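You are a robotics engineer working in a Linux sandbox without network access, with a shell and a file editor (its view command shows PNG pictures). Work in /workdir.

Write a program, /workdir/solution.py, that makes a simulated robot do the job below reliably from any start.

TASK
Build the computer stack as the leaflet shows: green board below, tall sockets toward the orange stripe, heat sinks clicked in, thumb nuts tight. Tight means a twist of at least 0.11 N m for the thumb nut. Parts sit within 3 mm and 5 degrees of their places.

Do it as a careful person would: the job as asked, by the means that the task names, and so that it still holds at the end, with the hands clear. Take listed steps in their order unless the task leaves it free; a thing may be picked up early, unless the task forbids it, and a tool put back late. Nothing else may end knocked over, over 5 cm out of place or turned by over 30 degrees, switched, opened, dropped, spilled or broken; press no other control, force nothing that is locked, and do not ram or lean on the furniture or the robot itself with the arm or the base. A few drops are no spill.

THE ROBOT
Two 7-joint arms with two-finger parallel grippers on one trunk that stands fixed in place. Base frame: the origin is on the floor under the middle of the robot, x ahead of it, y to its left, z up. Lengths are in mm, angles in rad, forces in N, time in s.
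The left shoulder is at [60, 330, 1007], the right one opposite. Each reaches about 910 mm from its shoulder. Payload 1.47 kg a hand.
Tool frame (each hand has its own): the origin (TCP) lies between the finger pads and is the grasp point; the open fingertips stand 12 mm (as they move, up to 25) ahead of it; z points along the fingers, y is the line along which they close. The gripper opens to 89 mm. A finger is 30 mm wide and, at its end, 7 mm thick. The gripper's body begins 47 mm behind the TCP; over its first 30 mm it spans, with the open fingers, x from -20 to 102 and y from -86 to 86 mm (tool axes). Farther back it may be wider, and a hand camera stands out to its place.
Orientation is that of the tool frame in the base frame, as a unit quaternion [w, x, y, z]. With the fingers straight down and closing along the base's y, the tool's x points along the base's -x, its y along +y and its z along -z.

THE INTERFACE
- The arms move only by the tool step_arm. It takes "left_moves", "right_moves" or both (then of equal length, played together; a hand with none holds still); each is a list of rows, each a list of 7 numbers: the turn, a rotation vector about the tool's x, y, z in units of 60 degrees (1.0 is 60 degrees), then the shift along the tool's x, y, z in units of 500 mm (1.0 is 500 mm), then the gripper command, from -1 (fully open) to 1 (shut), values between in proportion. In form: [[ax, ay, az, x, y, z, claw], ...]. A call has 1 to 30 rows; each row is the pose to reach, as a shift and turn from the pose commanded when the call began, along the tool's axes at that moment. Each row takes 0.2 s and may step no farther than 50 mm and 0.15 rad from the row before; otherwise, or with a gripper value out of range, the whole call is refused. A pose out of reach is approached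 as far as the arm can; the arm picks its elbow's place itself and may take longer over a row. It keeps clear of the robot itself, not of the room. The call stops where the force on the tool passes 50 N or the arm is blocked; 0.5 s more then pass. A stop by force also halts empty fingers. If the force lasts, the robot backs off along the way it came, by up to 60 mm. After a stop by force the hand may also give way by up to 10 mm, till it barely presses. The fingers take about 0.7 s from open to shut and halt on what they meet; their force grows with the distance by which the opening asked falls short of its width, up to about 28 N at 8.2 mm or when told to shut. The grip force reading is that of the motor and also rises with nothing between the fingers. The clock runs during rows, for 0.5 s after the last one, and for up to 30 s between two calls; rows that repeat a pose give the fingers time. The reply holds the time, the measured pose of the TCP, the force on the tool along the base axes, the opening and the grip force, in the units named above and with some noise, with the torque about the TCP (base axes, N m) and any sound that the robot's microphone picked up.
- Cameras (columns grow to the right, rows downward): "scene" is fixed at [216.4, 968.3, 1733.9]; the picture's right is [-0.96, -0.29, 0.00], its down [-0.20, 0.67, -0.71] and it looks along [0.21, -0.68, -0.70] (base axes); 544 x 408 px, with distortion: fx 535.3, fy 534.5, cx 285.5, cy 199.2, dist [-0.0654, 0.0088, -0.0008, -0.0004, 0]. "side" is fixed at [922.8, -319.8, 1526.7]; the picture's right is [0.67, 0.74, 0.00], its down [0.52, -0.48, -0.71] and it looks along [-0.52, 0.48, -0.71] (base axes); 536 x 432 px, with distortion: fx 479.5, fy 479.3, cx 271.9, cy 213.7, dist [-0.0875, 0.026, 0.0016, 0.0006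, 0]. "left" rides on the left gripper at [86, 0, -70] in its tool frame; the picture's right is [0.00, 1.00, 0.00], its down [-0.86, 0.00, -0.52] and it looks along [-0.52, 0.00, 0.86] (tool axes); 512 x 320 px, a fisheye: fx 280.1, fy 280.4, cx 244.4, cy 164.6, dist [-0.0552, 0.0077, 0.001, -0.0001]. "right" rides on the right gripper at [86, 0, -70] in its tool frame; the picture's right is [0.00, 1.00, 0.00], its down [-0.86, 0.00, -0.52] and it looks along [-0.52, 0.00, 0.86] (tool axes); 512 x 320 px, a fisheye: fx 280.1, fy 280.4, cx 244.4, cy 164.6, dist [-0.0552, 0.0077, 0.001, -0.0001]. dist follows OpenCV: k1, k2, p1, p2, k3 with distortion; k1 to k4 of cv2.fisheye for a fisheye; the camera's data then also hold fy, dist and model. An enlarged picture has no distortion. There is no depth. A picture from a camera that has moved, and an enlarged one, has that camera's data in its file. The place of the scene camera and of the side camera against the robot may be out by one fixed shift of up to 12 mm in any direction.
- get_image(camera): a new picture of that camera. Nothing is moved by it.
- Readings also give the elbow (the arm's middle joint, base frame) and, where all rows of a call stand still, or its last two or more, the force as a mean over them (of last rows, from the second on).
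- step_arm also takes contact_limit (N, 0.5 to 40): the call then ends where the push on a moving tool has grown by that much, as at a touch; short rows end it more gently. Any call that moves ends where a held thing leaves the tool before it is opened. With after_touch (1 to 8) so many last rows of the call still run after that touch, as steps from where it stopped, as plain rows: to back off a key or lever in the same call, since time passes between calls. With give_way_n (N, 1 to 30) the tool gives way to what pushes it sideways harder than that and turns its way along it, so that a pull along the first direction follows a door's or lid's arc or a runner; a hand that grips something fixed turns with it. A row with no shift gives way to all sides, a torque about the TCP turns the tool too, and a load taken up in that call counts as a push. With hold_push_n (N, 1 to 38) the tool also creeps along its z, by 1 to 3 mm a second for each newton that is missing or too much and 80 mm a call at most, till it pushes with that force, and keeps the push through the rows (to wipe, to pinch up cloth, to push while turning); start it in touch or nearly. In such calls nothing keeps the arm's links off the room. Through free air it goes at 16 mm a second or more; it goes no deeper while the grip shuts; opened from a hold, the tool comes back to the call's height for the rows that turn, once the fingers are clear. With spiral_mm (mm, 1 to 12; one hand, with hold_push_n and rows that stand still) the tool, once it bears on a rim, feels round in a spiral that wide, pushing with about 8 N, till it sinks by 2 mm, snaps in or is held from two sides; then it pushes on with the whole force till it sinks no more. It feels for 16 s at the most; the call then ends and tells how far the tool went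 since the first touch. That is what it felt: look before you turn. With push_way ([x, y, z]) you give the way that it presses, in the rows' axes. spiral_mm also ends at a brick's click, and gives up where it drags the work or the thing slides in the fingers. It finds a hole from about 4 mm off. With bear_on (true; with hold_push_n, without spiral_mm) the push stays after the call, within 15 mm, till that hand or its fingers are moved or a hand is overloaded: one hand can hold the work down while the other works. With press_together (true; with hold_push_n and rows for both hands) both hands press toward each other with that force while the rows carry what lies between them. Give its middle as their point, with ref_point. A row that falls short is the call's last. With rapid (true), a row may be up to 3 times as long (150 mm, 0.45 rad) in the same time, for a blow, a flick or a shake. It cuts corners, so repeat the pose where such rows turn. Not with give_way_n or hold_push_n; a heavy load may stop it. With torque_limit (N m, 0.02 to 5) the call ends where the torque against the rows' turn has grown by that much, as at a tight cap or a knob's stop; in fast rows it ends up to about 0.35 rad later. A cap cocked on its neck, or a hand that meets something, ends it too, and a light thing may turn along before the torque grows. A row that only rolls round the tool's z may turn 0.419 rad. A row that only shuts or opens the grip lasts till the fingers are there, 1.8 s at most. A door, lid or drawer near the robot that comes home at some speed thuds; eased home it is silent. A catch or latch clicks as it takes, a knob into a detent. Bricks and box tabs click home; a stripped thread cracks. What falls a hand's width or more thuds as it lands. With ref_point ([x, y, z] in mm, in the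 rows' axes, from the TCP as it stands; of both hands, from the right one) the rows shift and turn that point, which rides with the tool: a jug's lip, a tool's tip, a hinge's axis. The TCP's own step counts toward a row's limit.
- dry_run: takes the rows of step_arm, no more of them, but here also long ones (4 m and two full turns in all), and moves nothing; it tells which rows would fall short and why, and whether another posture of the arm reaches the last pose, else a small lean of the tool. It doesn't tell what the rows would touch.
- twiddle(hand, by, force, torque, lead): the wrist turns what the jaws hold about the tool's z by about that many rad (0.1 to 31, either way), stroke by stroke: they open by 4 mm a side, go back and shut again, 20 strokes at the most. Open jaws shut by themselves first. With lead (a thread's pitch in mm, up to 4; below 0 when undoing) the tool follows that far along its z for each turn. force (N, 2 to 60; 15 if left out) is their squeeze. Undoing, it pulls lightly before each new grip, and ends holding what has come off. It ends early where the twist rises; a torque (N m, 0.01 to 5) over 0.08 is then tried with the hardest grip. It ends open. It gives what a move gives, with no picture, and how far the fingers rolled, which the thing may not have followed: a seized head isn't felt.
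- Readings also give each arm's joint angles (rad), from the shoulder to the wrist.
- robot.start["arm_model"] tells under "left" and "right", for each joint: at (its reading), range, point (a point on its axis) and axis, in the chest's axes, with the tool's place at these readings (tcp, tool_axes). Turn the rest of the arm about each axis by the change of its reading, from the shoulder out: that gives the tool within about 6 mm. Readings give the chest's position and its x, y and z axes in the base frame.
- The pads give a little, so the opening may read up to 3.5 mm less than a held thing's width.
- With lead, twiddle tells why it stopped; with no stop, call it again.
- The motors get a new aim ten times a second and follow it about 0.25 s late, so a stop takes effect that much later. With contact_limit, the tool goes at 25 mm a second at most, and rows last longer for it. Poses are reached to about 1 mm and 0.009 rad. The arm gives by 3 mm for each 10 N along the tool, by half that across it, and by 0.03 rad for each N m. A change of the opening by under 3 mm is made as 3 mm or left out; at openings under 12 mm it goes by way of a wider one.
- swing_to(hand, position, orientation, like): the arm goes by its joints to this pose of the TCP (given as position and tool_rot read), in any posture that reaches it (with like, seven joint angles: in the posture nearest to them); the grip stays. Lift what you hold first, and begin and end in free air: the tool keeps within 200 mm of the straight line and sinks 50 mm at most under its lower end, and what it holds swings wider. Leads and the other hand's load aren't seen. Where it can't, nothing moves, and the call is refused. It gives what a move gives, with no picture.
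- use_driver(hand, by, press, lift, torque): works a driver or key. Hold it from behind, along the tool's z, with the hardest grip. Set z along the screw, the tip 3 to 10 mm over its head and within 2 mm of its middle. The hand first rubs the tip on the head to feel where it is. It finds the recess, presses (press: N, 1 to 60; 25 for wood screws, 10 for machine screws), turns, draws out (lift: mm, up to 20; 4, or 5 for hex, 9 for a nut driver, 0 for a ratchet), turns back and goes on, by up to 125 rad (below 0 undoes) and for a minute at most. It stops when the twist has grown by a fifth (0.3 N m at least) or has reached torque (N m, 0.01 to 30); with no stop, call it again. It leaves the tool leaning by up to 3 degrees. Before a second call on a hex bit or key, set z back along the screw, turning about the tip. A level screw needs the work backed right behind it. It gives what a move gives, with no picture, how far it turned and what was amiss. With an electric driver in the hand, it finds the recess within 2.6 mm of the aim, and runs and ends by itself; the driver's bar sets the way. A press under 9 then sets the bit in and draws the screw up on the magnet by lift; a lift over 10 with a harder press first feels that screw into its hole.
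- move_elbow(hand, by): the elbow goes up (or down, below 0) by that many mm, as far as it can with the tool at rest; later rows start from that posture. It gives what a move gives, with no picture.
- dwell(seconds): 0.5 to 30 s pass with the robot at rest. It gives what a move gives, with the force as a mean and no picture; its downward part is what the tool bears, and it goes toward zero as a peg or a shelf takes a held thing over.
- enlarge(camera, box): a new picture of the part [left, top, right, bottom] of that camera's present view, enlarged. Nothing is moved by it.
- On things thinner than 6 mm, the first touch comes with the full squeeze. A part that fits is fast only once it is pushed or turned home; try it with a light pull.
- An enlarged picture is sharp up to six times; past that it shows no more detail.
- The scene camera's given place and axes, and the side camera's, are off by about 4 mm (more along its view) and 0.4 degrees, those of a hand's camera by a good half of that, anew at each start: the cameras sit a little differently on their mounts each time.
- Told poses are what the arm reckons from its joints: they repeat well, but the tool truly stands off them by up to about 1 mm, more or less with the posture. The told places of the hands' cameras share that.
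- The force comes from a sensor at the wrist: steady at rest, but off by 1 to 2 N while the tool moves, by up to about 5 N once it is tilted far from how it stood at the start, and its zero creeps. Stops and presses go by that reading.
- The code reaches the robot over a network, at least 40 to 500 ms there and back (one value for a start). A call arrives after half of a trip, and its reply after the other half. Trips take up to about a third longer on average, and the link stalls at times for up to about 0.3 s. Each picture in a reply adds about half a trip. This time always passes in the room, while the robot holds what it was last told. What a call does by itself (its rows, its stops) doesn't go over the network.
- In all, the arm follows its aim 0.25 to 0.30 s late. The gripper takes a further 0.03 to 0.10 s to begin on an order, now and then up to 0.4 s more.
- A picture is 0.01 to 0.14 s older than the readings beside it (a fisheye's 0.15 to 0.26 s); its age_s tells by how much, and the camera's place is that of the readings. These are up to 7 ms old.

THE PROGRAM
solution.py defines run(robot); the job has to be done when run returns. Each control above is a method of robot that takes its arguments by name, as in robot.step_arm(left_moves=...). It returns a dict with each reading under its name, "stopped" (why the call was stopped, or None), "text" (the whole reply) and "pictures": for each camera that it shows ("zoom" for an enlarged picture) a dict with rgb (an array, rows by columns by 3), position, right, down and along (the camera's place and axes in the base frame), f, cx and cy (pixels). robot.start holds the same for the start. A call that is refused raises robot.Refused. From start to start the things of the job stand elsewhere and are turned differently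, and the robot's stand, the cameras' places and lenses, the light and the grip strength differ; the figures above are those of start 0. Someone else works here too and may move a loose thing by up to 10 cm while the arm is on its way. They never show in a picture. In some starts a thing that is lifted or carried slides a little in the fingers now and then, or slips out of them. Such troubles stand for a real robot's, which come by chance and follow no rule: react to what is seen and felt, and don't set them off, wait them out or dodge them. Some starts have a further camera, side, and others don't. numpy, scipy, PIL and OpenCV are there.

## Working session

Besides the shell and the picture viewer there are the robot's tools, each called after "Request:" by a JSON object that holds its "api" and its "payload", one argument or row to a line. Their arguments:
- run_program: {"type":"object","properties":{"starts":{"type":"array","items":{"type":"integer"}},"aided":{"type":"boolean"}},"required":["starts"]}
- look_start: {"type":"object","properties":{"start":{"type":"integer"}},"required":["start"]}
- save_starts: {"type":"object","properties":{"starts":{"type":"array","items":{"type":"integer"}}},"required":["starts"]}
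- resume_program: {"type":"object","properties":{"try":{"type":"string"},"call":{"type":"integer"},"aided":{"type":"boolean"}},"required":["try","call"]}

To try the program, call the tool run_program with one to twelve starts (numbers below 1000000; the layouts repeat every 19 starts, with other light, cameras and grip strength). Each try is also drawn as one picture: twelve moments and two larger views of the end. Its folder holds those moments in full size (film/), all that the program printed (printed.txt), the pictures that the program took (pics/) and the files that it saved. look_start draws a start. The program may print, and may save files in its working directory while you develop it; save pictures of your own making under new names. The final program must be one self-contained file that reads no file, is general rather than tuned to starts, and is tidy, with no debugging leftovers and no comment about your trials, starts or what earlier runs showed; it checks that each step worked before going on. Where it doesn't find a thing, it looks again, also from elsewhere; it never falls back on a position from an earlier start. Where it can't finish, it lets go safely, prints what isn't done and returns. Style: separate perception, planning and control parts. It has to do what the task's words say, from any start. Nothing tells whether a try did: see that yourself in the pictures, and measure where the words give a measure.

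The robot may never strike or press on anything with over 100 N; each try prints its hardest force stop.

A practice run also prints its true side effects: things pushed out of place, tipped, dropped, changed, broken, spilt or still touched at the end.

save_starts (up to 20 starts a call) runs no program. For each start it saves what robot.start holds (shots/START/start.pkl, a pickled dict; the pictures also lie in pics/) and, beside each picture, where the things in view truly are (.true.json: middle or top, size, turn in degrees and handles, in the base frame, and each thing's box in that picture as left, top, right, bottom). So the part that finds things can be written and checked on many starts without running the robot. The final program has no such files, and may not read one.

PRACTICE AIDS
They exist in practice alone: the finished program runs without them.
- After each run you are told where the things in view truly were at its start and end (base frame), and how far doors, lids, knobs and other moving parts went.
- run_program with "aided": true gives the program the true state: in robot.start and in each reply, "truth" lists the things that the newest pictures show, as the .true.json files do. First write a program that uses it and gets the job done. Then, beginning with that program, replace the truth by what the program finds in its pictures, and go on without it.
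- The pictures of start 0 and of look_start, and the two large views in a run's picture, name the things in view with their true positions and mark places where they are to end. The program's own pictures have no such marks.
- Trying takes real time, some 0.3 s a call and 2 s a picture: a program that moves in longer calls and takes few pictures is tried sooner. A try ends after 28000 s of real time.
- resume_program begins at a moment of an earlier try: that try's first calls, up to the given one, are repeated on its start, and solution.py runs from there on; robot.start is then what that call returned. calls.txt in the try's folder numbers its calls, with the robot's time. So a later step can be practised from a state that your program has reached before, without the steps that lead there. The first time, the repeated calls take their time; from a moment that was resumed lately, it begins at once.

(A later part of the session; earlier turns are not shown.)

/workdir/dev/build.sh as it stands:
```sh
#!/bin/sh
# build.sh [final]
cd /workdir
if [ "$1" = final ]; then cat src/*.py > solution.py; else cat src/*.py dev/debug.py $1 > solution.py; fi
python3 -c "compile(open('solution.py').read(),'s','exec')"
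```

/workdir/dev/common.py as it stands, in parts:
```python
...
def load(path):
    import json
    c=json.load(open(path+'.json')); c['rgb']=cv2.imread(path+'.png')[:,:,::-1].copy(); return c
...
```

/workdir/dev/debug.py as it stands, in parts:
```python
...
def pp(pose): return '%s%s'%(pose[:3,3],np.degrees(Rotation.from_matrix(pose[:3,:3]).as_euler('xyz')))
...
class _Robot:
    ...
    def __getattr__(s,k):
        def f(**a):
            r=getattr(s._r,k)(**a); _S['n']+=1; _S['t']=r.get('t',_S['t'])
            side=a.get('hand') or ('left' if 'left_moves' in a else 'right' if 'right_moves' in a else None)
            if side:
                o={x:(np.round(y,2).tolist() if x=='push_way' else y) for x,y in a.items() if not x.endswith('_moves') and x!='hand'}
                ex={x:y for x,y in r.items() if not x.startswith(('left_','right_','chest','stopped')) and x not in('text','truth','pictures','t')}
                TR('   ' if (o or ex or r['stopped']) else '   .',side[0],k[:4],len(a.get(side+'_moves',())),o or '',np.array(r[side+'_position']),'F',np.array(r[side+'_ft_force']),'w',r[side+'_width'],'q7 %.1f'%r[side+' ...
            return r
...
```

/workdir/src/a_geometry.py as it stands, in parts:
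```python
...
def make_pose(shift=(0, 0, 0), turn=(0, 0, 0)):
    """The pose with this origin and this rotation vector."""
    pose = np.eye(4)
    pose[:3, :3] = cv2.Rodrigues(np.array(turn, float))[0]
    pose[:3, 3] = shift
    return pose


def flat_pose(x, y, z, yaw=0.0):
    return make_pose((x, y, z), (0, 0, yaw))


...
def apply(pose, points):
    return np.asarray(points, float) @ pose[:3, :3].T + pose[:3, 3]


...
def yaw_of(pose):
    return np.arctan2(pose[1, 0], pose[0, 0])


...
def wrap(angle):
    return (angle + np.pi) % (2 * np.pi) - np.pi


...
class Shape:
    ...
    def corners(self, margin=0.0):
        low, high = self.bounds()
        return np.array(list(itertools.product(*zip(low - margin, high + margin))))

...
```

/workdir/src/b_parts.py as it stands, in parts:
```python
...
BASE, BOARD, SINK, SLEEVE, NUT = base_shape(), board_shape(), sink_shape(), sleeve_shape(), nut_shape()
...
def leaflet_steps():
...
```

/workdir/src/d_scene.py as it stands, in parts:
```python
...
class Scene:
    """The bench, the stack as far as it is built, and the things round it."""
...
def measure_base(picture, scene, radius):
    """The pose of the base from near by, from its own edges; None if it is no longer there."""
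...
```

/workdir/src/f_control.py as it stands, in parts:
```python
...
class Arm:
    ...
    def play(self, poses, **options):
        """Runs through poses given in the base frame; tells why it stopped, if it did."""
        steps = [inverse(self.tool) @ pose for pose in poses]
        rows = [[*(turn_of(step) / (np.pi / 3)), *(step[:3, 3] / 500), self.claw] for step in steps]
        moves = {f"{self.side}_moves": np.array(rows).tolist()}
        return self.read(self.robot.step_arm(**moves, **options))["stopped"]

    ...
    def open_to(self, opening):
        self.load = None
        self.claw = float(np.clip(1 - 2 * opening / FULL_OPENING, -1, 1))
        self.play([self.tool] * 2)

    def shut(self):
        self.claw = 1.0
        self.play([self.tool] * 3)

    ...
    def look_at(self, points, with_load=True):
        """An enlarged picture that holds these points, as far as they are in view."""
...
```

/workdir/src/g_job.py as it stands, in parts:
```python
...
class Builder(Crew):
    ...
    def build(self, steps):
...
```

```bash
cd /workdir
grep -v '    \. ' runs/012_start0/trace.txt | cut -c1-210 | sed -n '1,135p'
```

```text
   0    0.0 > change_hands
   1    4.4     r step 18  [ 365.5 -342.2 1046.6] F [0.3 0.2 0.1] w 88.8 q7 -0.4  {"right joints allow a turn about the tool's z of": [5.236, -3.84]}
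   2    8.6     r step 17  [ 331.2 -450.2 1059.5] F [0.1 0.1 0.4] w 88.8 q7 1.3  {"right joints allow a turn about the tool's z of": [3.316, -5.76]}
   3    9.8     r step 2  [ 329.7 -449.3 1060.3] F [0. 0. 0.] w 88.8 q7 1.3  {"right joints allow a turn about the tool's z of": [3.316, -5.76]}
   3    9.8 > first_look
   4   14.2     l step 18  [ 462.3  169.4 1045.1] F [-0.4 -0.2  0. ] w 88.8 q7 -0.2  {"left joints allow a turn about the tool's z of": [2.793, -3.316]}
   5   18.4     l step 17  [ 480.1  199.7 1059.4] F [-0.3  0.1  0.2] w 88.8 q7 1.9  {"left joints allow a turn about the tool's z of": [4.887, -1.047]}
   7   18.4    match STACK 0.76 [430.94 104.85 736.39][ -0.02   0.   138.75] d [ 28.18 -56.04  -3.61]  1.0s
   8   24.9     l step 18  [ 480.3  -50.6 1060.7] F [ 0.   0.2 -0.1] w 88.8 q7 -0.1  {"left joints allow a turn about the tool's z of": [2.967, -3.316]}
   9   26.9     l step 6  [ 479.1 -120.1 1059.6] F [-0.4  0.1  0.3] w 88.8 q7 -0.7  {"left joints allow a turn about the tool's z of": [2.443, -4.014]}
  11   31.1     l step 13  [ 601.4   29.7 1060.5] F [-0.5 -0.2  0.3] w 88.8 q7 0.5  {"left joints allow a turn about the tool's z of": [3.665, -2.793]}
  12   32.3     l step 2  [ 599.9   30.2 1059.9] F [-0.5  0.  -0.1] w 88.8 q7 0.5  {"left joints allow a turn about the tool's z of": [3.665, -2.793]}
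  13   32.3 > calibrate
  14   36.5     l step 13  [430.  103.8 861.4] F [-0.1  0.   0.5] w 88.8 q7 2.2  {"left joints allow a turn about the tool's z of": [5.236, -0.873]}
  15   37.8     l step 2  [431.7 105.2 861.1] F [-0.5 -0.1  0.1] w 88.8 q7 2.2  {"left joints allow a turn about the tool's z of": [5.236, -0.873]}
  17   41.0     l step 10  [399.1 155.6 866.1] F [0.1 0.8 0.5] w 88.8 q7 1.6  {"left joints allow a turn about the tool's z of": [5.061, -1.396]}
  19   44.2     l step 10  [431.5 104.5 861.2] F [-0.4  0.   0.2] w 88.8 q7 -0.0  {"left joints allow a turn about the tool's z of": [2.967, -2.967]}
  21   46.4     l step 5  [451.1  70.6 966.5] F [-0.5 -0.2  0.1] w 88.8 q7 -0.5  {"left joints allow a turn about the tool's z of": [2.443, -3.491]}
  23   48.8     l step 6  [369.   88.7 886.7] F [-0.1  0.5  0.4] w 88.8 q7 -0.8  {"left joints allow a turn about the tool's z of": [2.269, -3.665]}
  25   52.0     l step 10  [431.7 105.6 861.5] F [-0.2  0.1  0.4] w 88.8 q7 -2.2  {"left joints allow a turn about the tool's z of": [0.698, -5.236]}
  26   53.2     l step 2  [430.9 104.3 861.5] F [-0.5  0.1  0.2] w 88.8 q7 -2.2  {"left joints allow a turn about the tool's z of": [0.698, -5.236]}
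  27   53.2    match STACK 0.84 [430.53 105.65 737.14][ -0.26  -0.19 138.61] d [-0.41  0.8   0.75]  0.1s
  27   53.2    match STACK 0.87 [432.41 107.92 736.85][ -0.27   0.   138.62] d [1.47 3.07 0.45]  0.1s
  27   53.2    match STACK 0.92 [432.7  107.69 736.85][ -0.02  -0.   138.66] d [1.76 2.84 0.46]  0.1s
  27   53.2    match STACK 0.79 [432.39 108.74 734.31][ -0.35  -0.38 138.69] d [ 1.45  3.89 -2.08]  0.1s
  27   53.2    match STACK 0.82 [434.11 107.61 736.84][  0.33   0.01 138.71] d [3.18 2.76 0.45]  0.1s
  27   53.2    match STACK 0.79 [433.24 105.   736.3 ][  0.1   -0.23 138.66] d [ 2.31  0.15 -0.1 ]  0.1s
  27   53.2    fit_pose BASE 0.81 [432.14 106.14 739.72][  0.02  -0.07 138.22] d [-0.42 -0.97  3.33] [ 2.18  1.04 -2.83][-0.03 -0.2   0.37] 0.2s
  27   53.2    fit_pose BASE 0.82 [432.12 106.13 739.75][  0.03  -0.1  138.23] d [-0.02 -0.    0.03] [ 0.05 -0.03  0.01][-0.01 -0.01  0.  ] 0.2s
  27   53.2 > survey 
  28   59.0     l step 18  [458.9 159.9 976.8] F [-0.6 -0.4 -0.1] w 88.8 q7 0.2  {"left joints allow a turn about the tool's z of": [3.316, -2.793]}
  29   62.6     l step 14  [ 480.3  199.7 1059. ] F [-0.2 -0.1  0.4] w 88.8 q7 1.9  {"left joints allow a turn about the tool's z of": [5.061, -1.047]}
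  31   62.6    match REST 0.29 [434.12 259.29 739.75][-0.   -0.01 88.69] d [52.29 22.98  0.  ]  0.4s
  32   62.6    match REST 0.34 [437.79 258.91 739.75][ 0.   -0.01 88.68] d [-53.03  20.59   0.  ]  0.4s
  33   62.6    match HOLDER 0.72 [373.63 -56.13 739.75][ 0.05  0.03 99.42] d [-64.19  32.84   0.  ]  0.4s
  34   62.6    match BOARD 0.86 [387.34 251.26 756.75][ -0.04   0.   -91.88] d [ 6.12 15.04 17.  ]  2.0s
  35   62.6    match BOARD 0.85 [487.12 248.08 756.75][  0.01   0.01 -91.93] d [-3.27  9.83 17.  ]  2.1s
  36   62.6    match NUT 0.97 [440.81 -68.77 747.75][-0.   -0.01  0.  ] d [ 1.13  4.73 -0.  ]  0.0s
  37   62.6    match NUT 0.97 [397.42 -75.98 747.75][-0.   -0.01  0.  ] d [ 2.77  5.35 -0.  ]  0.0s
  38   62.6    match NUT 0.96 [354.06 -83.2  747.75][ 0.   -0.01  0.  ] d [ 2.49  5.97 -0.  ]  0.0s
  39   62.6    match NUT 0.95 [310.68 -90.4  747.75][ 0.   -0.01  0.  ] d [ 4.14  6.6  -0.  ]  0.0s
  40   62.6    match SLEEVE 0.96 [389.9  -30.64 747.75][-0.01 -0.03  0.  ] d [ 2.31  5.01 -0.  ]  0.0s
  41   62.6    match SLEEVE 0.94 [346.53 -37.89 747.75][-0.01 -0.03  0.  ] d [ 3.61  5.52 -0.  ]  0.0s
  42   62.6    match SLEEVE 0.96 [433.26 -23.44 747.75][-0.01 -0.03  0.  ] d [ 1.    6.38 -0.  ]  0.0s
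  43   62.6    match SLEEVE 0.96 [303.13 -45.11 747.75][-0.01 -0.02  0.  ] d [0.99 0.25 0.  ]  0.0s
  44   62.6    match SINK 0.88 [637.57 114.33 739.75][-0.   -0.01 13.34] d [ 3.24 -4.69 -0.  ]  0.1s
  45   62.6    match SINK 0.92 [511.44 -10.86 739.75][-0.    0.01 40.22] d [ 0.4  -2.56 -0.  ]  0.1s
  45   62.6 < survey peg holder/0 [374. -56. 740.]; green board/0 [387. 251. 757.]; purple board/0 [487. 248. 757.]; thumb nut/0 [441. -69. 748.]; thumb nut/0 [397. -76. 748.]; thumb nut/0 [354. -83. 748.]; thu
  45   62.6 > fit_part green board
  45   62.6 > fitting green board 
  45   62.6 < fitting L cost 0.6 tip (0, 0, -3) at [387.35 251.26 774.76][-179.96   -0.     88.12] -> [432.12 106.13 779.76][180.     0.   -41.77]
  45   62.6 > take 
  46   76.0     l step 2  [ 480.2  199.8 1058.9] F [-0.4 -0.2  0.3] w 69.9 q7 1.9  {"left joints allow a turn about the tool's z of": [5.061, -1.047]}
  47   78.4     l step 8  [386.8 251.9 863.6] F [-0.2 -0.4  0.2] w 69.9 q7 1.9  {"left joints allow a turn about the tool's z of": [5.585, -1.222]}
  48   79.7     l step 2  [387.3 251.6 862.9] F [-0.5 -0.2  0.3] w 69.9 q7 1.9  {"left joints allow a turn about the tool's z of": [5.585, -1.222]}
  49   81.1     l step 3  [387.6 251.1 818.9] F [-0.2  0.   0.6] w 69.9 q7 1.8  {"left joints allow a turn about the tool's z of": [5.585, -1.222]}
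  50   81.1    match BOARD 0.90 [386.63 251.06 757.01][  0.03  -0.06 -91.89] d [-0.71 -0.2   0.27]  0.1s
  50   81.1    fit_pose BOARD 0.93 [386.61 250.9  756.75][ -0.   -0.1 -91.9] d [-0.    0.01  0.01]  0.0s
  51   82.8     l step 2  [386.5 250.6 820.4] F [-0.2  0.   0.6] w 69.9 q7 1.8  {"left joints allow a turn about the tool's z of": [5.585, -1.222]}
  52   85.5     l step 5 {'contact_limit': 5} [387.  251.4 774.3] F [-0.3  0.   0.4] w 69.9 q7 1.8  {"left joints allow a turn about the tool's z of": [4.712, -1.222]}
  53   87.1     l step 4  [386.3 250.6 775.6] F [-0.2 -0.2  0.7] w 69.9 q7 1.8  {"left joints allow a turn about the tool's z of": [4.712, -1.222]}
  54   88.7     l step 3  [386.3 250.7 775.8] F [-0.1 -0.2  0. ] w 58.1 q7 1.8  {"left joints allow a turn about the tool's z of": [4.712, -1.222]}
  55   88.7    fit_pose BOARD 0.95 [386.66 251.34 756.74][  0.     0.05 -91.88] d [ 0.04  0.44 -0.01]  0.0s
  56   91.2     l step 6  [386.3 250.9 791. ] F [-0.1  0.1 -0.4] w 58.1 q7 1.8  {"left joints allow a turn about the tool's z of": [4.887, -1.222]}
  56   91.2 > insert green board 
  57   92.8     l step 4  [386.7 250.4 866.2] F [-0.5  0.1 -0.2] w 58.1 q7 1.9  {"left joints allow a turn about the tool's z of": [5.585, -1.222]}
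  58   97.2     l step 18  [431.2 106.8 866.4] F [-0.3 -0.1 -0.3] w 58.1 q7 -0.2  {"left joints allow a turn about the tool's z of": [2.793, -3.142]}
  59   98.4     l step 2  [432.1 106.5 843.7] F [-0.5 -0.1  0.2] w 58.1 q7 -0.2  {"left joints allow a turn about the tool's z of": [2.793, -3.316]}
  59   98.4 > check_load 
  60   98.4    match BOARD 0.88 [433.01 106.1  824.64][  0.2   -0.06 138.02] d [ 0.73  0.32 -0.01]  0.1s
  60   98.4 < check_load [ 1.18 -0.35 19.05][-179.95   -0.62 -179.6 ]
  61   98.4    match STACK 0.90 [432.33 105.85 739.74][  0.04   0.   138.22] d [ 0.21 -0.28 -0.  ]  0.1s
  61   98.4    fit_pose BASE 0.90 [432.34 105.84 739.74][  0.07  -0.   138.23] d [ 0.01 -0.01 -0.  ]  0.0s
  62  100.9     l step 3  [431.4 106.2 831.2] F [-0.2  0.   0.1] w 58.1 q7 -0.2  {"left joints allow a turn about the tool's z of": [2.793, -3.316]}
  63  102.3     l step 3 {'contact_limit': 6} [431.8 106.3 825.3] F [ 0.  -0.1 -0.2] w 58.1 q7 -0.2  {"left joints allow a turn about the tool's z of": [2.793, -3.316]}
  64  103.9     l step 4  [430.7 106.  825.7] F [-0.2 -0.2 -0.2] w 58.1 q7 -0.2  {"left joints allow a turn about the tool's z of": [2.793, -3.316]}
  65  105.5     l step 4  [431.7 106.5 825.5] F [-0.8 -0.2 -0.4] w 58.1 q7 -0.2  {"left joints allow a turn about the tool's z of": [2.793, -3.316]}
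  66  107.1     l step 4  [431.5 106.7 826.4] F [-0.5  0.1 -0.2] w 58.1 q7 -0.2  {"left joints allow a turn about the tool's z of": [2.793, -3.316]}
  67  108.7     l step 4  [430.7 106.  825. ] F [-0.5  0.1 -0.1] w 58.1 q7 -0.2  {"left joints allow a turn about the tool's z of": [2.793, -3.316]}
  68  110.3     l step 4  [431.8 106.1 825.6] F [-0.3  0.2 -0.4] w 58.1 q7 -0.2  {"left joints allow a turn about the tool's z of": [2.793, -3.316]}
  69  111.9     l step 4  [431.7 106.2 825.5] F [-0.5  0.1  0. ] w 58.1 q7 -0.2  {"left joints allow a turn about the tool's z of": [2.793, -3.316]}
  70  116.4     l step 18 {'contact_limit': 6} [431.1 106.  790.2] F [-0.4 -0.3  0. ] w 58.1 q7 -0.3  {"left joints allow a turn about the tool's z of": [2.967, -4.014]}
  71  118.4     l step 6 {'contact_limit': 6} [432.  106.3 780.7] F [-0.1  1.   2.5] w 58.1 q7 -0.3  {"left joints allow a turn about the tool's z of": [2.967, -4.014]}
  71  118.4    load in goal [-0.41 -0.49 -0.11][0.04 0.01 0.26]
  71  118.4    load in goal [-0.41 -0.49 -0.11][0.04 0.01 0.26]
  72  119.8     l step 2  [431.1 106.3 778.9] F [-0.1 -0.1  0.2] w 69.9 q7 -0.3  {"left joints allow a turn about the tool's z of": [2.967, -4.014]}
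  73  121.6     l step 5  [431.7 106.4 824.5] F [-0.2  0.   0.1] w 69.9 q7 -0.2  {"left joints allow a turn about the tool's z of": [2.793, -3.316]}
  73  121.6 > seen_height green board
  74  121.6    match BOARD 0.92 [432.34 105.82 761.67][  0.02  -0.03 138.57] d [ 0.   -0.02 -0.07]  0.1s
  74  121.6 < seen_height -0.07377703986492179
  74  121.6 > fit_part lower heat sink
  74  121.6 > fitting lower heat sink 
  74  121.6 < fitting L cost 1.5 tip (0, 0, 8) at [511.44 -10.86 772.15][179.99  -0.   -49.78] -> [432.34 105.84 797.45][180.    -0.   -41.77]
  74  121.6 > take 
  75  123.7     l step 2  [431.6 106.4 824.4] F [-0.2  0.   0.1] w 38.3 q7 -0.2  {"left joints allow a turn about the tool's z of": [2.793, -3.316]}
  76  125.2     l step 3  [431.6 106.2 868.8] F [-0.4  0.   0.5] w 38.3 q7 -0.2  {"left joints allow a turn about the tool's z of": [2.793, -3.142]}
  77  127.2     l step 6  [511.9 -11.4 868.1] F [-0.3 -0.1  0.2] w 38.1 q7 -0.3  {"left joints allow a turn about the tool's z of": [2.967, -3.84]}
  78  128.6     l step 3  [510.7 -10.8 816.5] F [ 0.2 -0.1  0.2] w 38.1 q7 -0.3  {"left joints allow a turn about the tool's z of": [3.491, -3.84]}
  79  128.6    match SINK 0.99 [511.75 -10.21 739.22][ 0.22 -0.01 40.32] d [ 0.31  0.65 -0.53]  0.0s
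  79  128.6    fit_pose SINK 1.00 [511.99 -10.53 739.75][-0.01  0.   40.29] d [ 0.03 -0.04 -0.  ]  0.0s
  80  130.3     l step 2  [511.8 -10.6 817.1] F [ 0.1 -0.1  0.3] w 38.3 q7 -0.3  {"left joints allow a turn about the tool's z of": [3.491, -3.84]}
  81  132.9     l step 5 {'contact_limit': 5} [511.9  -9.9 772.1] F [-0.2  0.2  0.4] w 38.1 q7 -0.4  {"left joints allow a turn about the tool's z of": [3.491, -3.84]}
  82  134.5     l step 4  [512.7 -10.6 772.3] F [-0.2  0.3  0.3] w 38.1 q7 -0.3  {"left joints allow a turn about the tool's z of": [3.491, -3.84]}
  83  136.1     l step 4  [511.8 -11.  772.5] F [0.1 0.1 0.2] w 38.1 q7 -0.4  {"left joints allow a turn about the tool's z of": [3.491, -3.84]}
  84  137.7     l step 3  [511.8 -11.  772.6] F [0.  0.2 0.3] w 28.1 q7 -0.4  {"left joints allow a turn about the tool's z of": [3.491, -3.84]}
  85  137.7    fit_pose SINK 0.95 [511.95 -10.41 739.74][-0.02  0.   39.93] d [-0.05  0.12 -0.  ]  0.0s
  86  139.9     l step 5  [511.6 -10.3 788.1] F [-0.2  0.   0. ] w 28.1 q7 -0.3  {"left joints allow a turn about the tool's z of": [3.491, -3.84]}
  86  139.9 > insert lower heat sink 
  87  141.5     l step 4  [512.  -11.3 878.6] F [-0.1 -0.2 -0.4] w 28.1 q7 -0.3  {"left joints allow a turn about the tool's z of": [2.967, -3.84]}
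  88  142.7     l step 2  [511.7 -10.2 876.8] F [0.1 0.  0.1] w 28.1 q7 -0.3  {"left joints allow a turn about the tool's z of": [2.967, -3.84]}
  89  144.7     l step 6  [432.1 104.8 877.5] F [-0.3 -0.1  0.1] w 28.1 q7 -0.2  {"left joints allow a turn about the tool's z of": [2.793, -3.142]}
  90  146.2     l step 3  [432.  105.4 821.2] F [-0.5  0.  -0.1] w 28.1 q7 -0.2  {"left joints allow a turn about the tool's z of": [2.793, -3.316]}
  90  146.2 > check_load 
  91  146.2    match SINK 0.94 [431.7  105.53 788.34][-0.47  0.37 48.24] d [-0.35 -0.27 -0.  ]  0.0s
  91  146.2 < check_load [-0.38 -0.09 32.86][179.66  -0.05 -89.82]
  92  146.2    match STACK 0.80 [432.51 105.71 739.74][ -0.01   0.03 138.37] d [ 0.17 -0.13 -0.01]  0.2s
  92  146.2    fit_pose BASE 0.92 [432.42 105.87 739.74][  0.01   0.07 138.2 ] d [-0.09  0.16 -0.  ]  0.0s
  93  146.2    fit_pose BOARD 0.96 [432.64 105.6  761.74][  0.01   0.   138.56] d [ 0.21 -0.27 -0.  ]  0.0s
  94  149.0     l step 3  [433.2 104.8 809.9] F [-0.5 -0.1  0. ] w 28.1 q7 -0.2  {"left joints allow a turn about the tool's z of": [2.793, -4.014]}
  95  150.7     l step 4 {'contact_limit': 6} [433.1 105.8 803.5] F [ 0.  -0.3  0.2] w 28.1 q7 -0.2  {"left joints allow a turn about the tool's z of": [2.793, -4.014]}
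  96  152.3     l step 4  [432.3 104.1 803.5] F [-0.6 -0.3  0.2] w 28.1 q7 -0.2  {"left joints allow a turn about the tool's z of": [2.793, -4.014]}
  97  153.9     l step 4  [433.1 105.7 804.4] F [-0.3  0.   0. ] w 28.1 q7 -0.2  {"left joints allow a turn about the tool's z of": [2.793, -4.014]}
  98  155.5     l step 4  [433.5 104.6 802.8] F [-0.6  0.   0.4] w 28.1 q7 -0.2  {"left joints allow a turn about the tool's z of": [2.793, -4.014]}
  99  157.1     l step 4  [432.4 105.3 804.1] F [-0.3  0.2  0.2] w 28.1 q7 -0.2  {"left joints allow a turn about the tool's z of": [2.793, -4.014]}
 100  158.7     l step 4  [433.3 105.7 804. ] F [-0.4  0.   0.1] w 28.1 q7 -0.2  {"left joints allow a turn about the tool's z of": [2.793, -4.014]}
 101  160.3     l step 4  [432.8 104.3 802.5] F [ 0.  -0.2  0.2] w 28.1 q7 -0.2  {"left joints allow a turn about the tool's z of": [2.793, -4.014]}
 102  161.9     l step 4  [433.3 105.5 803.8] F [-0.6  0.3  0.2] w 28.1 q7 -0.2  {"left joints allow a turn about the tool's z of": [2.793, -4.014]}
 103  163.6     l step 4 {'contact_limit': 6} [433.2 105.6 799.4] F [-0.4 -0.5  0.7] w 28.1 q7 -0.3 stopped in row 4 (left hand): TOUCH {"left joints allow a turn about the tool's z of": [2.793, -4.014]}
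 103  163.6    load in goal [0.47 0.1  1.5 ][-0.09  0.03  0.15]
 103  163.6    load in goal [0.47 0.1  1.5 ][-0.09  0.03  0.15]
 104  165.0     l step 2  [433.2 105.6 799.4] F [-0.4 -0.5  0.4] w 38.1 q7 -0.3  {"left joints allow a turn about the tool's z of": [2.793, -4.014]}
 105  166.6     l step 4  [433.1 105.6 844.9] F [-0.3 -0.1  0.1] w 38.1 q7 -0.2  {"left joints allow a turn about the tool's z of": [2.793, -3.316]}
 105  166.6 > seen_height lower heat sink
 106  166.6    match SINK 1.00 [432.72 106.43 766.07][  0.04  -0.11 138.66] d [0.3  0.57 1.03]  0.0s
 106  166.6 < seen_height 1.0252078944379264
```

View /workdir/runs/012_start0/film.png

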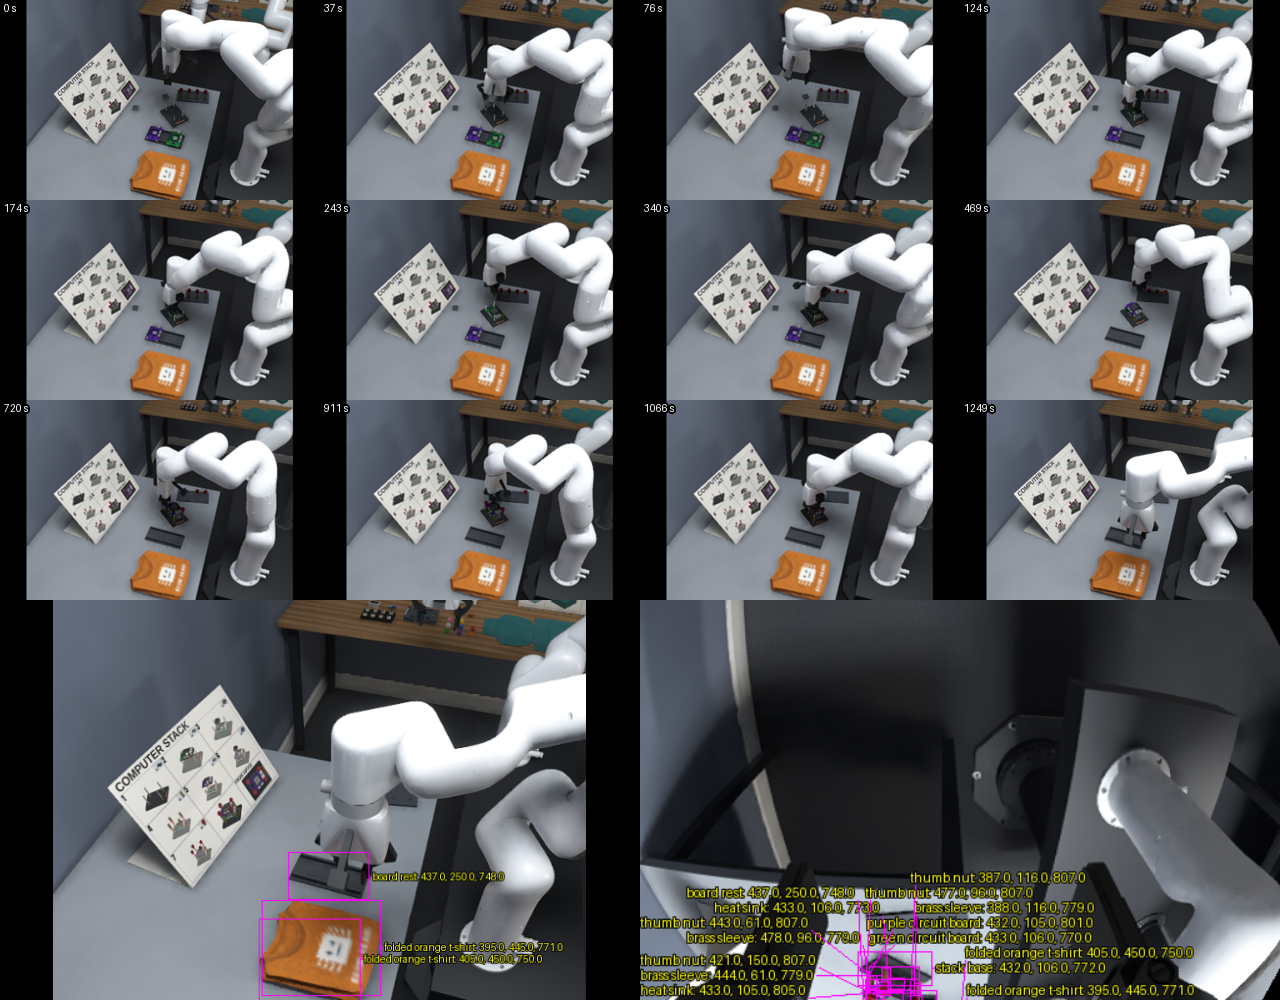

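```bash
cd /workdir && sed -i "s/not x.startswith(('left_','right_','chest','stopped'))/not x.startswith(('left','right','chest','stopped'))/" dev/debug.py && cat > dev/tr.sh <<'E'
#!/bin/bash
# tr.sh RUN FROM TO : trace lines of calls FROM..TO without plain moves (add -a for all)
f=$(ls -d /workdir/runs/$1*/ | head -1)trace.txt
awk -v a=${2:-0} -v b=${3:-99999} '$1>=a && $1<=b' $f | { if [ "$4" = -a ]; then cat; else grep -v '    \. '; fi; } | sed 's/  */ /g; s/\[ /[/g; s/ \]/]/g' | cut -c1-${W:-230}
E
chmod +x dev/tr.sh; sed -i -E 's/ *\{"(left|right) joints allow[^}]*\]\}$//; s/"(left|right) joints allow a turn about the tool.s z of": \[[^]]*\],? ?//' runs/012_start0/trace.txt
dev/tr.sh 012 106 118; dev/tr.sh 012 119 | grep -E "seen_height [-0-9N]|load in goal|twid|heard|hold_push|match NUT|check_load \[" | uniq | cut -c1-200
```

```text
 106 166.6 match SINK 1.00 [432.72 106.43 766.07][0.04 -0.11 138.66] d [0.3 0.57 1.03] 0.0s
 106 166.6 < seen_height 1.0252078944379264
 106 166.6 > click lower heat sink 
 107 168.2 l step 2 [432.6 105.3 825.] F [-0.2 0. 0.7] w 38.1 q7 -0.2
 108 170.0 l step 3 [432.6 105.3 825.1] F [-0.3 0.1 0.6] w 0.0 q7 -0.2
 109 171.6 l step 4 [432.6 105.5 812.] F [-0.6 -0.1 0.3] w 0.0 q7 -0.2
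 110 173.5 l step 5 {'contact_limit': 4} [432.6 105.1 806.7] F [-0.2 -0.1 1.] w 0.0 q7 -0.2 stopped in row 5 (left hand): TOUCH
 111 176.0 l step 8 {'hold_push_n': 28} [433.1 105. 805.5] F [-10.1 5.6 27.4] w 0.0 q7 -0.2 {'heard': 'snap'}
 112 177.9 l step 5 [432.9 105.7 823.] F [-0.5 -0.2 0.2] w 0.0 q7 -0.2
 113 179.5 l step 2 [432.9 105.7 822.9] F [-0.5 -0.2 0.1] w 38.1 q7 -0.2
 114 180.7 l step 2 [432.3 106.1 851.2] F [-0.2 0.2 0.2] w 38.1 q7 -0.2
 114 180.7 > seen_height lower heat sink
 115 180.7 match SINK 1.00 [433.26 106.24 765.05][-0.02 -0.03 138.36] d [0.84 0.38 0.] 0.0s
 115 180.7 < seen_height 0.001999642482019226
 115 180.7 > fit_part sleeve 1
 115 180.7 > fitting sleeve 1 
 115 180.7 < fitting L cost 1.2 tip (0, 0, 18) at [303.11 -45.1 790.55][-179.99 -0.02 -60.] -> [387.35 113.97 806.15][180. 0. -41.8]
 115 180.7 > take 
 116 182.9 l step 2 [432.2 106. 850.9] F [-0.3 0.1 0.3] w 20.8 q7 -0.2
 117 184.2 l step 2 [432.4 106. 869.3] F [-0.2 -0.1 0.] w 20.8 q7 -0.2
 118 186.4 l step 7 [302.5 -45.4 868.6] F [-0.2 0.2 0.3] w 20.8 q7 -0.1
 130 202.1 < check_load [0.46 -0.02 42.75][179.97 -0.05 -60.]
 139 218.8 load in goal [0.15 0.08 0.2][-0.06 0.37 0.44]
 142 222.4 < seen_height 1.2358430440883694
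 157 243.9 < check_load [0.27 -0.45 42.55][179.73 0.54 -60.1]
 166 261.4 < check_load [-0.01 -0.34 42.55][179.78 0.37 -60.1]
 173 274.9 load in goal [0.57 0.14 -0.5][-0.05 -0.35 0.24]
 176 278.1 < seen_height 2.0792825374319364
 189 296.1 < check_load [-0.17 -0.59 41.95][-179.56 0.07 -59.9]
 201 317.8 load in goal [0.57 -0.35 -0.1][0.1 0.06 -0.2]
 204 321.3 < seen_height 1.5165806542186147
 218 340.1 < check_load [0.45 0.08 42.85][179.32 -0.32 -29.65]
 230 361.8 load in goal [0.37 -0.39 -0.1][-0.26 0.14 0.11]
 233 365.4 < seen_height 1.2894812901682826
 250 394.5 < check_load [1.43 -0.01 18.92][179.81 0.05 -179.77]
 256 404.3 load in goal [0.11 0.02 -0.37][0.17 -0.04 0.09]
 259 407.3 < seen_height 0.21081479673910053
 274 429.4 < check_load [-0.4 -0.43 33.35][-179.43 0.58 -90.2]
 280 437.5 load in goal [0.09 -0.23 1.2][-0.08 0.16 -0.03]
 283 440.5 < seen_height 1.174985915224056
 288 449.6 l step 8 {'hold_push_n': 28} [432.6 105.7 836.8] F [-10.6 5.7 28.] w 0.0 q7 -0.2 {'heard': 'snap'}
 292 454.0 < seen_height -0.20321663981223992
 296 459.7 match NUT 1.00 [441.7 -68.84 748.2][-0.05 -0.08 0.] d [0.89 -0.06 0.46] 0.0s
 309 479.4 match NUT 0.99 [387.45 113.85 824.25][-1.21 0.51 18.65] d [-0.04 -0.8 -0.] 0.0s
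 309 479.4 match NUT 0.99 [387.26 113.85 824.][-1.37 0.51 15.78] d [-0.23 -0.8 -0.25] 0.0s
 309 479.4 < check_load [0.57 0.29 43.71][179.05 -0.34 -27.15]
 319 495.5 load in goal [-0.07 0.22 4.55][0.26 -0.04 0.26]
 320 535.4 l twid 0 {'by': 12.5, 'lead': 0.8, 'torque': 0.15} [386.5 113.9 842.2] F [-0.1 -0.5 0.4] w 28.4 q7 -2.6 {'fingers rolled': 12.497, 'strokes': 5}
 321 535.4 match NUT 0.93 [387.05 114.59 798.5][-1.15 0.91 -157.73] d [0.72 0.01 0.] 0.0s
 326 590.4 l twid 0 {'by': 12.5, 'lead': 0.8, 'torque': 0.15} [386.3 115.2 840.1] F [-0.4 -0.3 0.5] w 28.9 q7 -2.6 {'fingers rolled': 12.497, 'strokes': 5}
 327 590.4 match NUT 0.97 [387.39 114.92 796.39][-0.33 0.26 -153.99] d [1.48 -0.15 0.] 0.0s
 329 647.5 l twid 0 {'by': 12.5, 'lead': 0.8, 'torque': 0.15} [386.7 114.8 837.8] F [0. -0.5 0.] w 28.9 q7 -1.4 the twist at the wrist rose to the torque asked for {'fingers rolled': 11.624, 'strokes'
 332 650.3 match NUT 0.99 [386.87 114.97 795.49][0.3 -0.06 138.18] d [-0.36 0.86 0.55] 0.0s
 332 650.3 < seen_height 0.5479881448241031
 336 656.5 match NUT 1.00 [398.22 -76.08 748.23][0.04 -0.05 0.] d [0.8 -0.1 0.48] 0.0s
 344 668.6 match NUT 0.94 [476.7 97.46 824.74][0.25 -0.24 18.52] d [-0.25 0.44 -0.] 0.0s
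 344 668.6 < check_load [-0.07 -0.94 43.25][-179.54 0.33 -29.65]
 351 679.9 load in goal [0.04 1.07 4.4][0.3 -0.13 -0.12]
 352 720.0 l twid 0 {'by': 12.5, 'lead': 0.8, 'torque': 0.15} [476.6 98. 841.5] F [-0.3 -0.4 0.4] w 28.4 q7 -2.7 {'fingers rolled': 12.497, 'strokes': 5}
 353 720.0 match NUT 0.96 [476.83 97.51 798.25][0.36 -1.02 -159.63] d [0.84 0.58 -0.] 0.0s
 355 769.3 l twid 0 {'by': 12.5, 'lead': 0.8, 'torque': 0.15} [477.4 97.9 840.7] F [-0.3 -0.2 0.1] w 28.9 q7 -2.5 {'fingers rolled': 12.497, 'strokes': 5}
 356 769.3 match NUT 0.93 [476.49 97.07 797.46][1.14 -0.7 -155.68] d [-0.87 0.71 -0.] 0.0s
 358 819.5 l twid 0 {'by': 12.5, 'lead': 0.8, 'torque': 0.15} [477.1 97.1 840.4] F [-0.4 -0.4 0.3] w 28.4 q7 -2.4 {'fingers rolled': 12.497, 'strokes': 5}
 359 819.5 match NUT 0.81 [476.2 97.55 797.15][0.44 0.84 -152.43] d [-1.72 0.98 -0.] 0.0s
 361 842.7 l twid 0 {'by': 12.5, 'lead': 0.8, 'torque': 0.15} [476.3 97.6 839.9] F [-0.1 -0.4 0.2] w 28.4 q7 -0.2 the twist at the wrist rose to the torque asked for {'fingers rolled': 0.349, 'strokes
 364 845.8 match NUT 0.99 [477.87 96.8 795.26][0.06 0.58 137.37] d [0.25 -1.34 0.32] 0.0s
 364 845.8 < seen_height 0.31835526831582683
 368 851.1 match NUT 0.99 [355.03 -83.46 748.06][-0.02 0.03 0.] d [0.97 -0.26 0.31] 0.0s
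 377 864.5 match NUT 0.95 [444.84 62.47 824.55][-1.03 0.18 -13.05] d [-0.04 0.1 0.] 0.0s
 377 864.5 < check_load [-0.58 -0.08 42.65][179.21 -0.26 -29.65]
 381 871.1 load in goal [0.07 0.31 4.61][0.31 -0.13 -0.12]
 382 910.9 l twid 0 {'by': 12.5, 'lead': 0.8, 'torque': 0.15} [443.4 61. 841.2] F [-0.3 -0.5 0.1] w 28.9 q7 -2.9 {'fingers rolled': 12.497, 'strokes': 5}
 383 910.9 match NUT 0.89 [444.42 61.63 798.56][-1.89 1.14 170.72] d [-0.18 0.35 -0.] 0.0s
 385 961.0 l twid 0 {'by': 12.5, 'lead': 0.8, 'torque': 0.15} [443.6 60.7 841.5] F [-0.5 -0.1 0.] w 28.4 q7 -2.9 {'fingers rolled': 12.497, 'strokes': 5}
 386 961.0 match NUT 0.79 [443.03 61.94 798.85][-0.88 0.73 173.3] d [-1.36 1.6 -0.] 0.0s
 388 1011.1 l twid 0 {'by': 12.5, 'lead': 0.8, 'torque': 0.15} [443.6 60.6 840.2] F [-0.4 -0.2 0.2] w 28.4 q7 -2.9 {'fingers rolled': 12.497, 'strokes': 5}
 389 1011.1 match NUT 0.75 [442.52 61.64 797.55][-0.48 0.42 176.33] d [-1.64 1.64 -0.] 0.0s
 391 1033.5 l twid 0 {'by': 12.5, 'lead': 0.8, 'torque': 0.15} [442.8 61.8 840.6] F [-0.3 -0.4 0.] w 28.4 q7 -0.4 the twist at the wrist rose to the torque asked for {'fingers rolled': 0.175, 'strokes
 394 1036.3 match NUT 0.99 [444.55 59.4 795.5][0.12 0.73 137.07] d [-0.21 -2.1 0.55] 0.0s
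 394 1036.3 < seen_height 0.5516203593700766
 398 1041.4 match NUT 0.99 [311.61 -90.89 748.15][0.07 -0.13 0.] d [0.93 -0.49 0.4] 0.0s
 406 1053.8 match NUT 0.97 [420.39 149.06 824.35][-0.71 0.41 16.93] d [-0.3 -0.46 -0.] 0.0s
 406 1053.8 < check_load [0.36 -0.19 42.46][179.93 -0.48 -59.75]
 417 1071.6 load in goal [0.2 0.09 4.5][-0.31 -0.2 -0.25]
 418 1120.0 l twid 0 {'by': 12.5, 'lead': 0.8, 'torque': 0.15} [420.6 148.9 840.] F [-0.1 -0.1 -0.1] w 28.9 q7 -0.2 {'fingers rolled': 12.497, 'strokes': 6}
 419 1120.0 match NUT 0.98 [421.14 149.51 797.56][-0.05 -0.69 19.65] d [-0.71 0.37 0.] 0.0s
 421 1171.0 l twid 0 {'by': 12.5, 'lead': 0.8, 'torque': 0.15} [420.1 149.3 837.9] F [0. 0. 0.5] w 28.9 q7 -0.2 {'fingers rolled': 12.497, 'strokes': 6}
 422 1171.0 match NUT 0.99 [420.41 150.05 795.45][0.2 -0.23 22.74] d [-0.5 0.41 0.] 0.0s
 424 1222.0 l twid 0 {'by': 12.5, 'lead': 0.8, 'torque': 0.15} [420.5 149.6 836.6] F [0.2 0.2 0.3] w 28.9 q7 -0.1 {'fingers rolled': 12.497, 'strokes': 6}
 425 1222.0 match NUT 0.99 [420.43 150.12 794.15][-0.06 0.14 26.31] d [-0.69 0.44 0.] 0.0s
 430 1241.0 l twid 0 {'by': 12.5, 'lead': 0.8, 'torque': 0.15} [419.9 150.2 836.6] F [-0.4 -0.2 0.2] w 28.9 q7 -0.4 the twist at the wrist rose to the torque asked for {'fingers rolled': 0.175, 'strok
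 433 1243.8 match NUT 0.99 [420.88 149.64 795.14][0.17 0.17 136.05] d [0.12 0.73 0.19] 0.0s
 433 1243.8 < seen_height 0.19426659325586115
```

```bash
cd /workdir && dev/tr.sh 012 157 173 | cut -c1-200; sed -n '428,433p' runs/012_start0/calls.txt; cat > dev/e8.py <<'E'
def run(robot):
    A=Arm(robot,'left'); A.mount=make_pose([2.2,1.0,-2.8],np.radians([-.04,-.2,.37]))
    A.claw=1-2*A.opening/88.8
    sc=Scene(739.75); sc.base=flat_pose(432,106,739.75,np.radians(136)); sc.fitted=leaflet_steps()
    def base():
        p=measure_base(A.look_at(apply(sc.base,BASE.corners(6))),sc,6.)
        if p is not None: sc.base=p
        return pp(sc.base)
    def tz(): return np.array(robot.dwell(seconds=0.5)['left_torque'])[2]
    print(base(),tz()); A.shut(); print('shut',tz(),A.opening)
    y0=yaw_of(A.tool)
    for k in range(14):
        A.play([A.tool@make_pose(turn=(0,0,0.025))]*2)
        print('%.3f Tz %.3f'%(wrap(y0-yaw_of(A.tool)),tz()),A.heard,base() if k%2 else '')
    A.open_to(28); print(tz(),base()); A.shut(); y0=yaw_of(A.tool)
    for k in range(8):
        A.play([A.tool@make_pose(turn=(0,0,-0.025))]*2)
        print('%.3f Tz %.3f'%(wrap(y0-yaw_of(A.tool)),tz()),base() if k%2 else '')
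E
dev/build.sh dev/e8.py
```

```text
 157 243.9 match SLEEVE 0.98 [444.38 61.88 824.25][0.02 -0.19 18.41] d [0.47 -0.12 0.] 0.0s
 157 243.9 < check_load [0.27 -0.45 42.55][179.73 0.54 -60.1]
 158 243.9 match STACK 0.47 [433.01 106.13 739.74][-0.06 0.02 138.24] d [1.12 0.25 -0.] 0.3s
 158 243.9 > refind_stack
 159 246.2 l step 2 [444.5 61.4 888.2] F [-0.2 -0.4 -0.2] w 10.5 q7 -0.1
 160 250.6 l step 18 [481.2 199.8 1059.1] F [-0.3 -0.2 -0.3] w 10.5 q7 1.9
 161 251.8 l step 2 [479.8 200.4 1059.9] F [-0.6 0. -0.1] w 10.5 q7 1.9
 163 251.8 match STACK 0.72 [432.81 106.57 740.65][0. -0.17 137.98] d [-24.62 13.08 0.9] 3.0s
 163 251.8 > redirect 
 163 251.8 < redirect L cost 1.4 tip (0, 0, 18) at [346.82 -38.26 790.3][179.68 0.51 -60.1] -> [445.54 62. 805.9][179.67 0.51 -42.13]
 164 260.1 l step 18 [445.3 61.8 887.3] F [-0.5 0. -0.2] w 10.5 q7 -0.2
 165 261.4 l step 2 [445.9 62.4 867.3] F [-0.2 -0.1 -0.2] w 10.5 q7 -0.2
 165 261.4 > check_load 
 166 261.4 match SLEEVE 1.00 [445.69 62.73 824.75][0.06 0.15 17.8] d [-0.28 0.1 0.] 0.0s
 166 261.4 < check_load [-0.01 -0.34 42.55][179.78 0.37 -60.1]
 167 261.4 match STACK 0.54 [432.67 105.89 739.75][0.17 0.03 138.08] d [-0.02 -0.27 -0.] 0.3s
 167 261.4 fit_pose BASE 0.74 [432.42 105.85 739.75][0.17 0.05 138.17] d [-0.25 -0.04 0.] 0.0s
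 168 264.0 l step 3 [445.5 61. 854.] F [-0.1 -0.1 0.5] w 10.5 q7 -0.2
 169 265.4 l step 3 {'contact_limit': 6} [445.4 62.1 850.] F [-0.3 -0.2 0.1] w 10.5 q7 -0.2
 170 267.1 l step 4 [445.4 60.8 849.] F [-0.5 0.5 0.] w 10.5 q7 -0.2
 171 268.7 l step 4 [446. 61.9 849.3] F [-0.5 0.1 -0.2] w 10.5 q7 -0.2
 172 273.1 l step 18 {'contact_limit': 6} [445.7 62. 813.] F [-0.3 -0.1 0.1] w 10.5 q7 -0.2
 173 274.9 l step 5 {'contact_limit': 6} [445.8 61.9 805.4] F [-1.2 0.9 2.9] w 10.5 q7 -0.2
 173 274.9 load in goal [0.57 0.14 -0.5][-0.05 -0.35 0.24]
 173 274.9 load in goal [0.57 0.14 -0.5][-0.05 -0.35 0.24]
428 1227.2 s step_arm
429 1228.8 s step_arm
430 1241.0 s twiddle
431 1242.2 s step_arm
432 1243.8 s step_arm
433 1244.1 s enlarge
```

Request:
{"api": "resume_program", "payload": {
  "try": "012_start0",
  "call": 330
}}

```text
start 0: the program crashed; ended at 649 s after 0 calls; force stops 0; side effects: none; picture: runs/013_start0/film.png
truly, at the start (base frame, mm): stack base middle [432.0, 106.0, 772.0], turned 138.0 degrees; green circuit board middle [387.0, 251.0, 765.0], turned -92.0 degrees; purple circuit board middle [487.0, 248.0, 765.0], turned -92.0 degrees; brass sleeve middle [304.0, -46.0, 763.0], turned -80.0 degrees; brass sleeve middle [347.0, -38.0, 763.0], turned -80.0 degrees; brass sleeve middle [390.0, -31.0, 763.0], turned -80.0 degrees; brass sleeve middle [434.0, -23.0, 763.0], turned -80.0 degrees; heat sink middle [512.0, -11.0, 748.0], turned 131.0 degrees; heat sink middle [638.0, 115.0, 748.0], turned -76.0 degrees; thumb nut middle [311.0, -91.0, 760.0], turned 100.0 degrees; thumb nut middle [355.0, -84.0, 760.0], turned 100.0 degrees; thumb nut middle [398.0, -76.0, 760.0], turned 100.0 degrees; thumb nut middle [442.0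, -69.0, 760.0], turned 100.0 degrees; board rest middle [437.0, 250.0, 748.0], turned -92.0 degrees; peg holder middle [373.0, -57.0, 748.0], turned -80.0 degrees; stack leaflet middle [796.0, 158.0, 873.0], turned -97.0 degrees
truly, at the end (base frame, mm): stack base middle [432.0, 107.0, 772.0], turned 138.0 degrees; green circuit board middle [433.0, 107.0, 770.0], turned 138.0 degrees; purple circuit board middle [432.0, 106.0, 802.0], turned 138.0 degrees; brass sleeve middle [387.0, 115.0, 779.0], turned -63.0 degrees; brass sleeve middle [445.0, 63.0, 779.0], turned -63.0 degrees; brass sleeve middle [478.0, 98.0, 779.0], turned -63.0 degrees; brass sleeve middle [419.0, 151.0, 779.0], turned -63.0 degrees; heat sink middle [433.0, 107.0, 773.0], turned 138.0 degrees; heat sink middle [432.0, 106.0, 805.0], turned -42.0 degrees; thumb nut middle [311.0, -91.0, 760.0], turned 100.0 degrees; thumb nut middle [355.0, -84.0, 760.0], turned 100.0 degrees; thumb nut middle [398.0, -76.0, 760.0], turned 100.0 degrees; thumb nut middle [387.0, 115.0, 807.0], turned 144.0 degrees; board rest middle [437.0, 250.0, 748.0], turned -92.0 degrees; peg holder middle [373.0, -57.0, 748.0], turned -80.0 degrees; folded orange t-shirt middle [395.0, 445.0, 771.0], turned -89.0 degrees
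Traceback (most recent call last):
  File "solution.py", line 1694, in run
    A=Arm(robot,'left'); A.mount=make_pose([2.2,1.0,-2.8],np.radians([-.04,-.2,.37]))
  File "solution.py", line 1205, in __init__
    self.lens = Picture(robot.start["pictures"][side])
                        ~~~~~~~~~~~~~~~~~~~~~~~^^^^^^
KeyError: 'left'
```

```bash
cd /workdir && cat >> dev/debug.py <<'E'
def resumed(robot,layout):
    st=dict(_pickle.load(open(f'/workdir/shots/{layout}/start.pkl','rb'))); am=st['arm_model']
    st.update(robot.start); st['arm_model']=robot.start.get('arm_model',am)
    st['pictures']={s:robot.get_image(camera=s)['pictures'][s] for s in('left','right')}
    r=_Robot(robot); r.start=st; return r
E
sed -i 's/^def run(robot):$/def run(robot):\n    robot=resumed(robot,0)/' dev/e8.py; dev/build.sh dev/e8.py; wc -l src/*.py solution.py
```

```text
   254 src/a_geometry.py
   220 src/b_parts.py
   188 src/c_picture.py
   134 src/d_finding.py
   180 src/d_scene.py
   212 src/e_planning.py
   114 src/f_control.py
   327 src/g_job.py
  1716 solution.py
  3345 total
```

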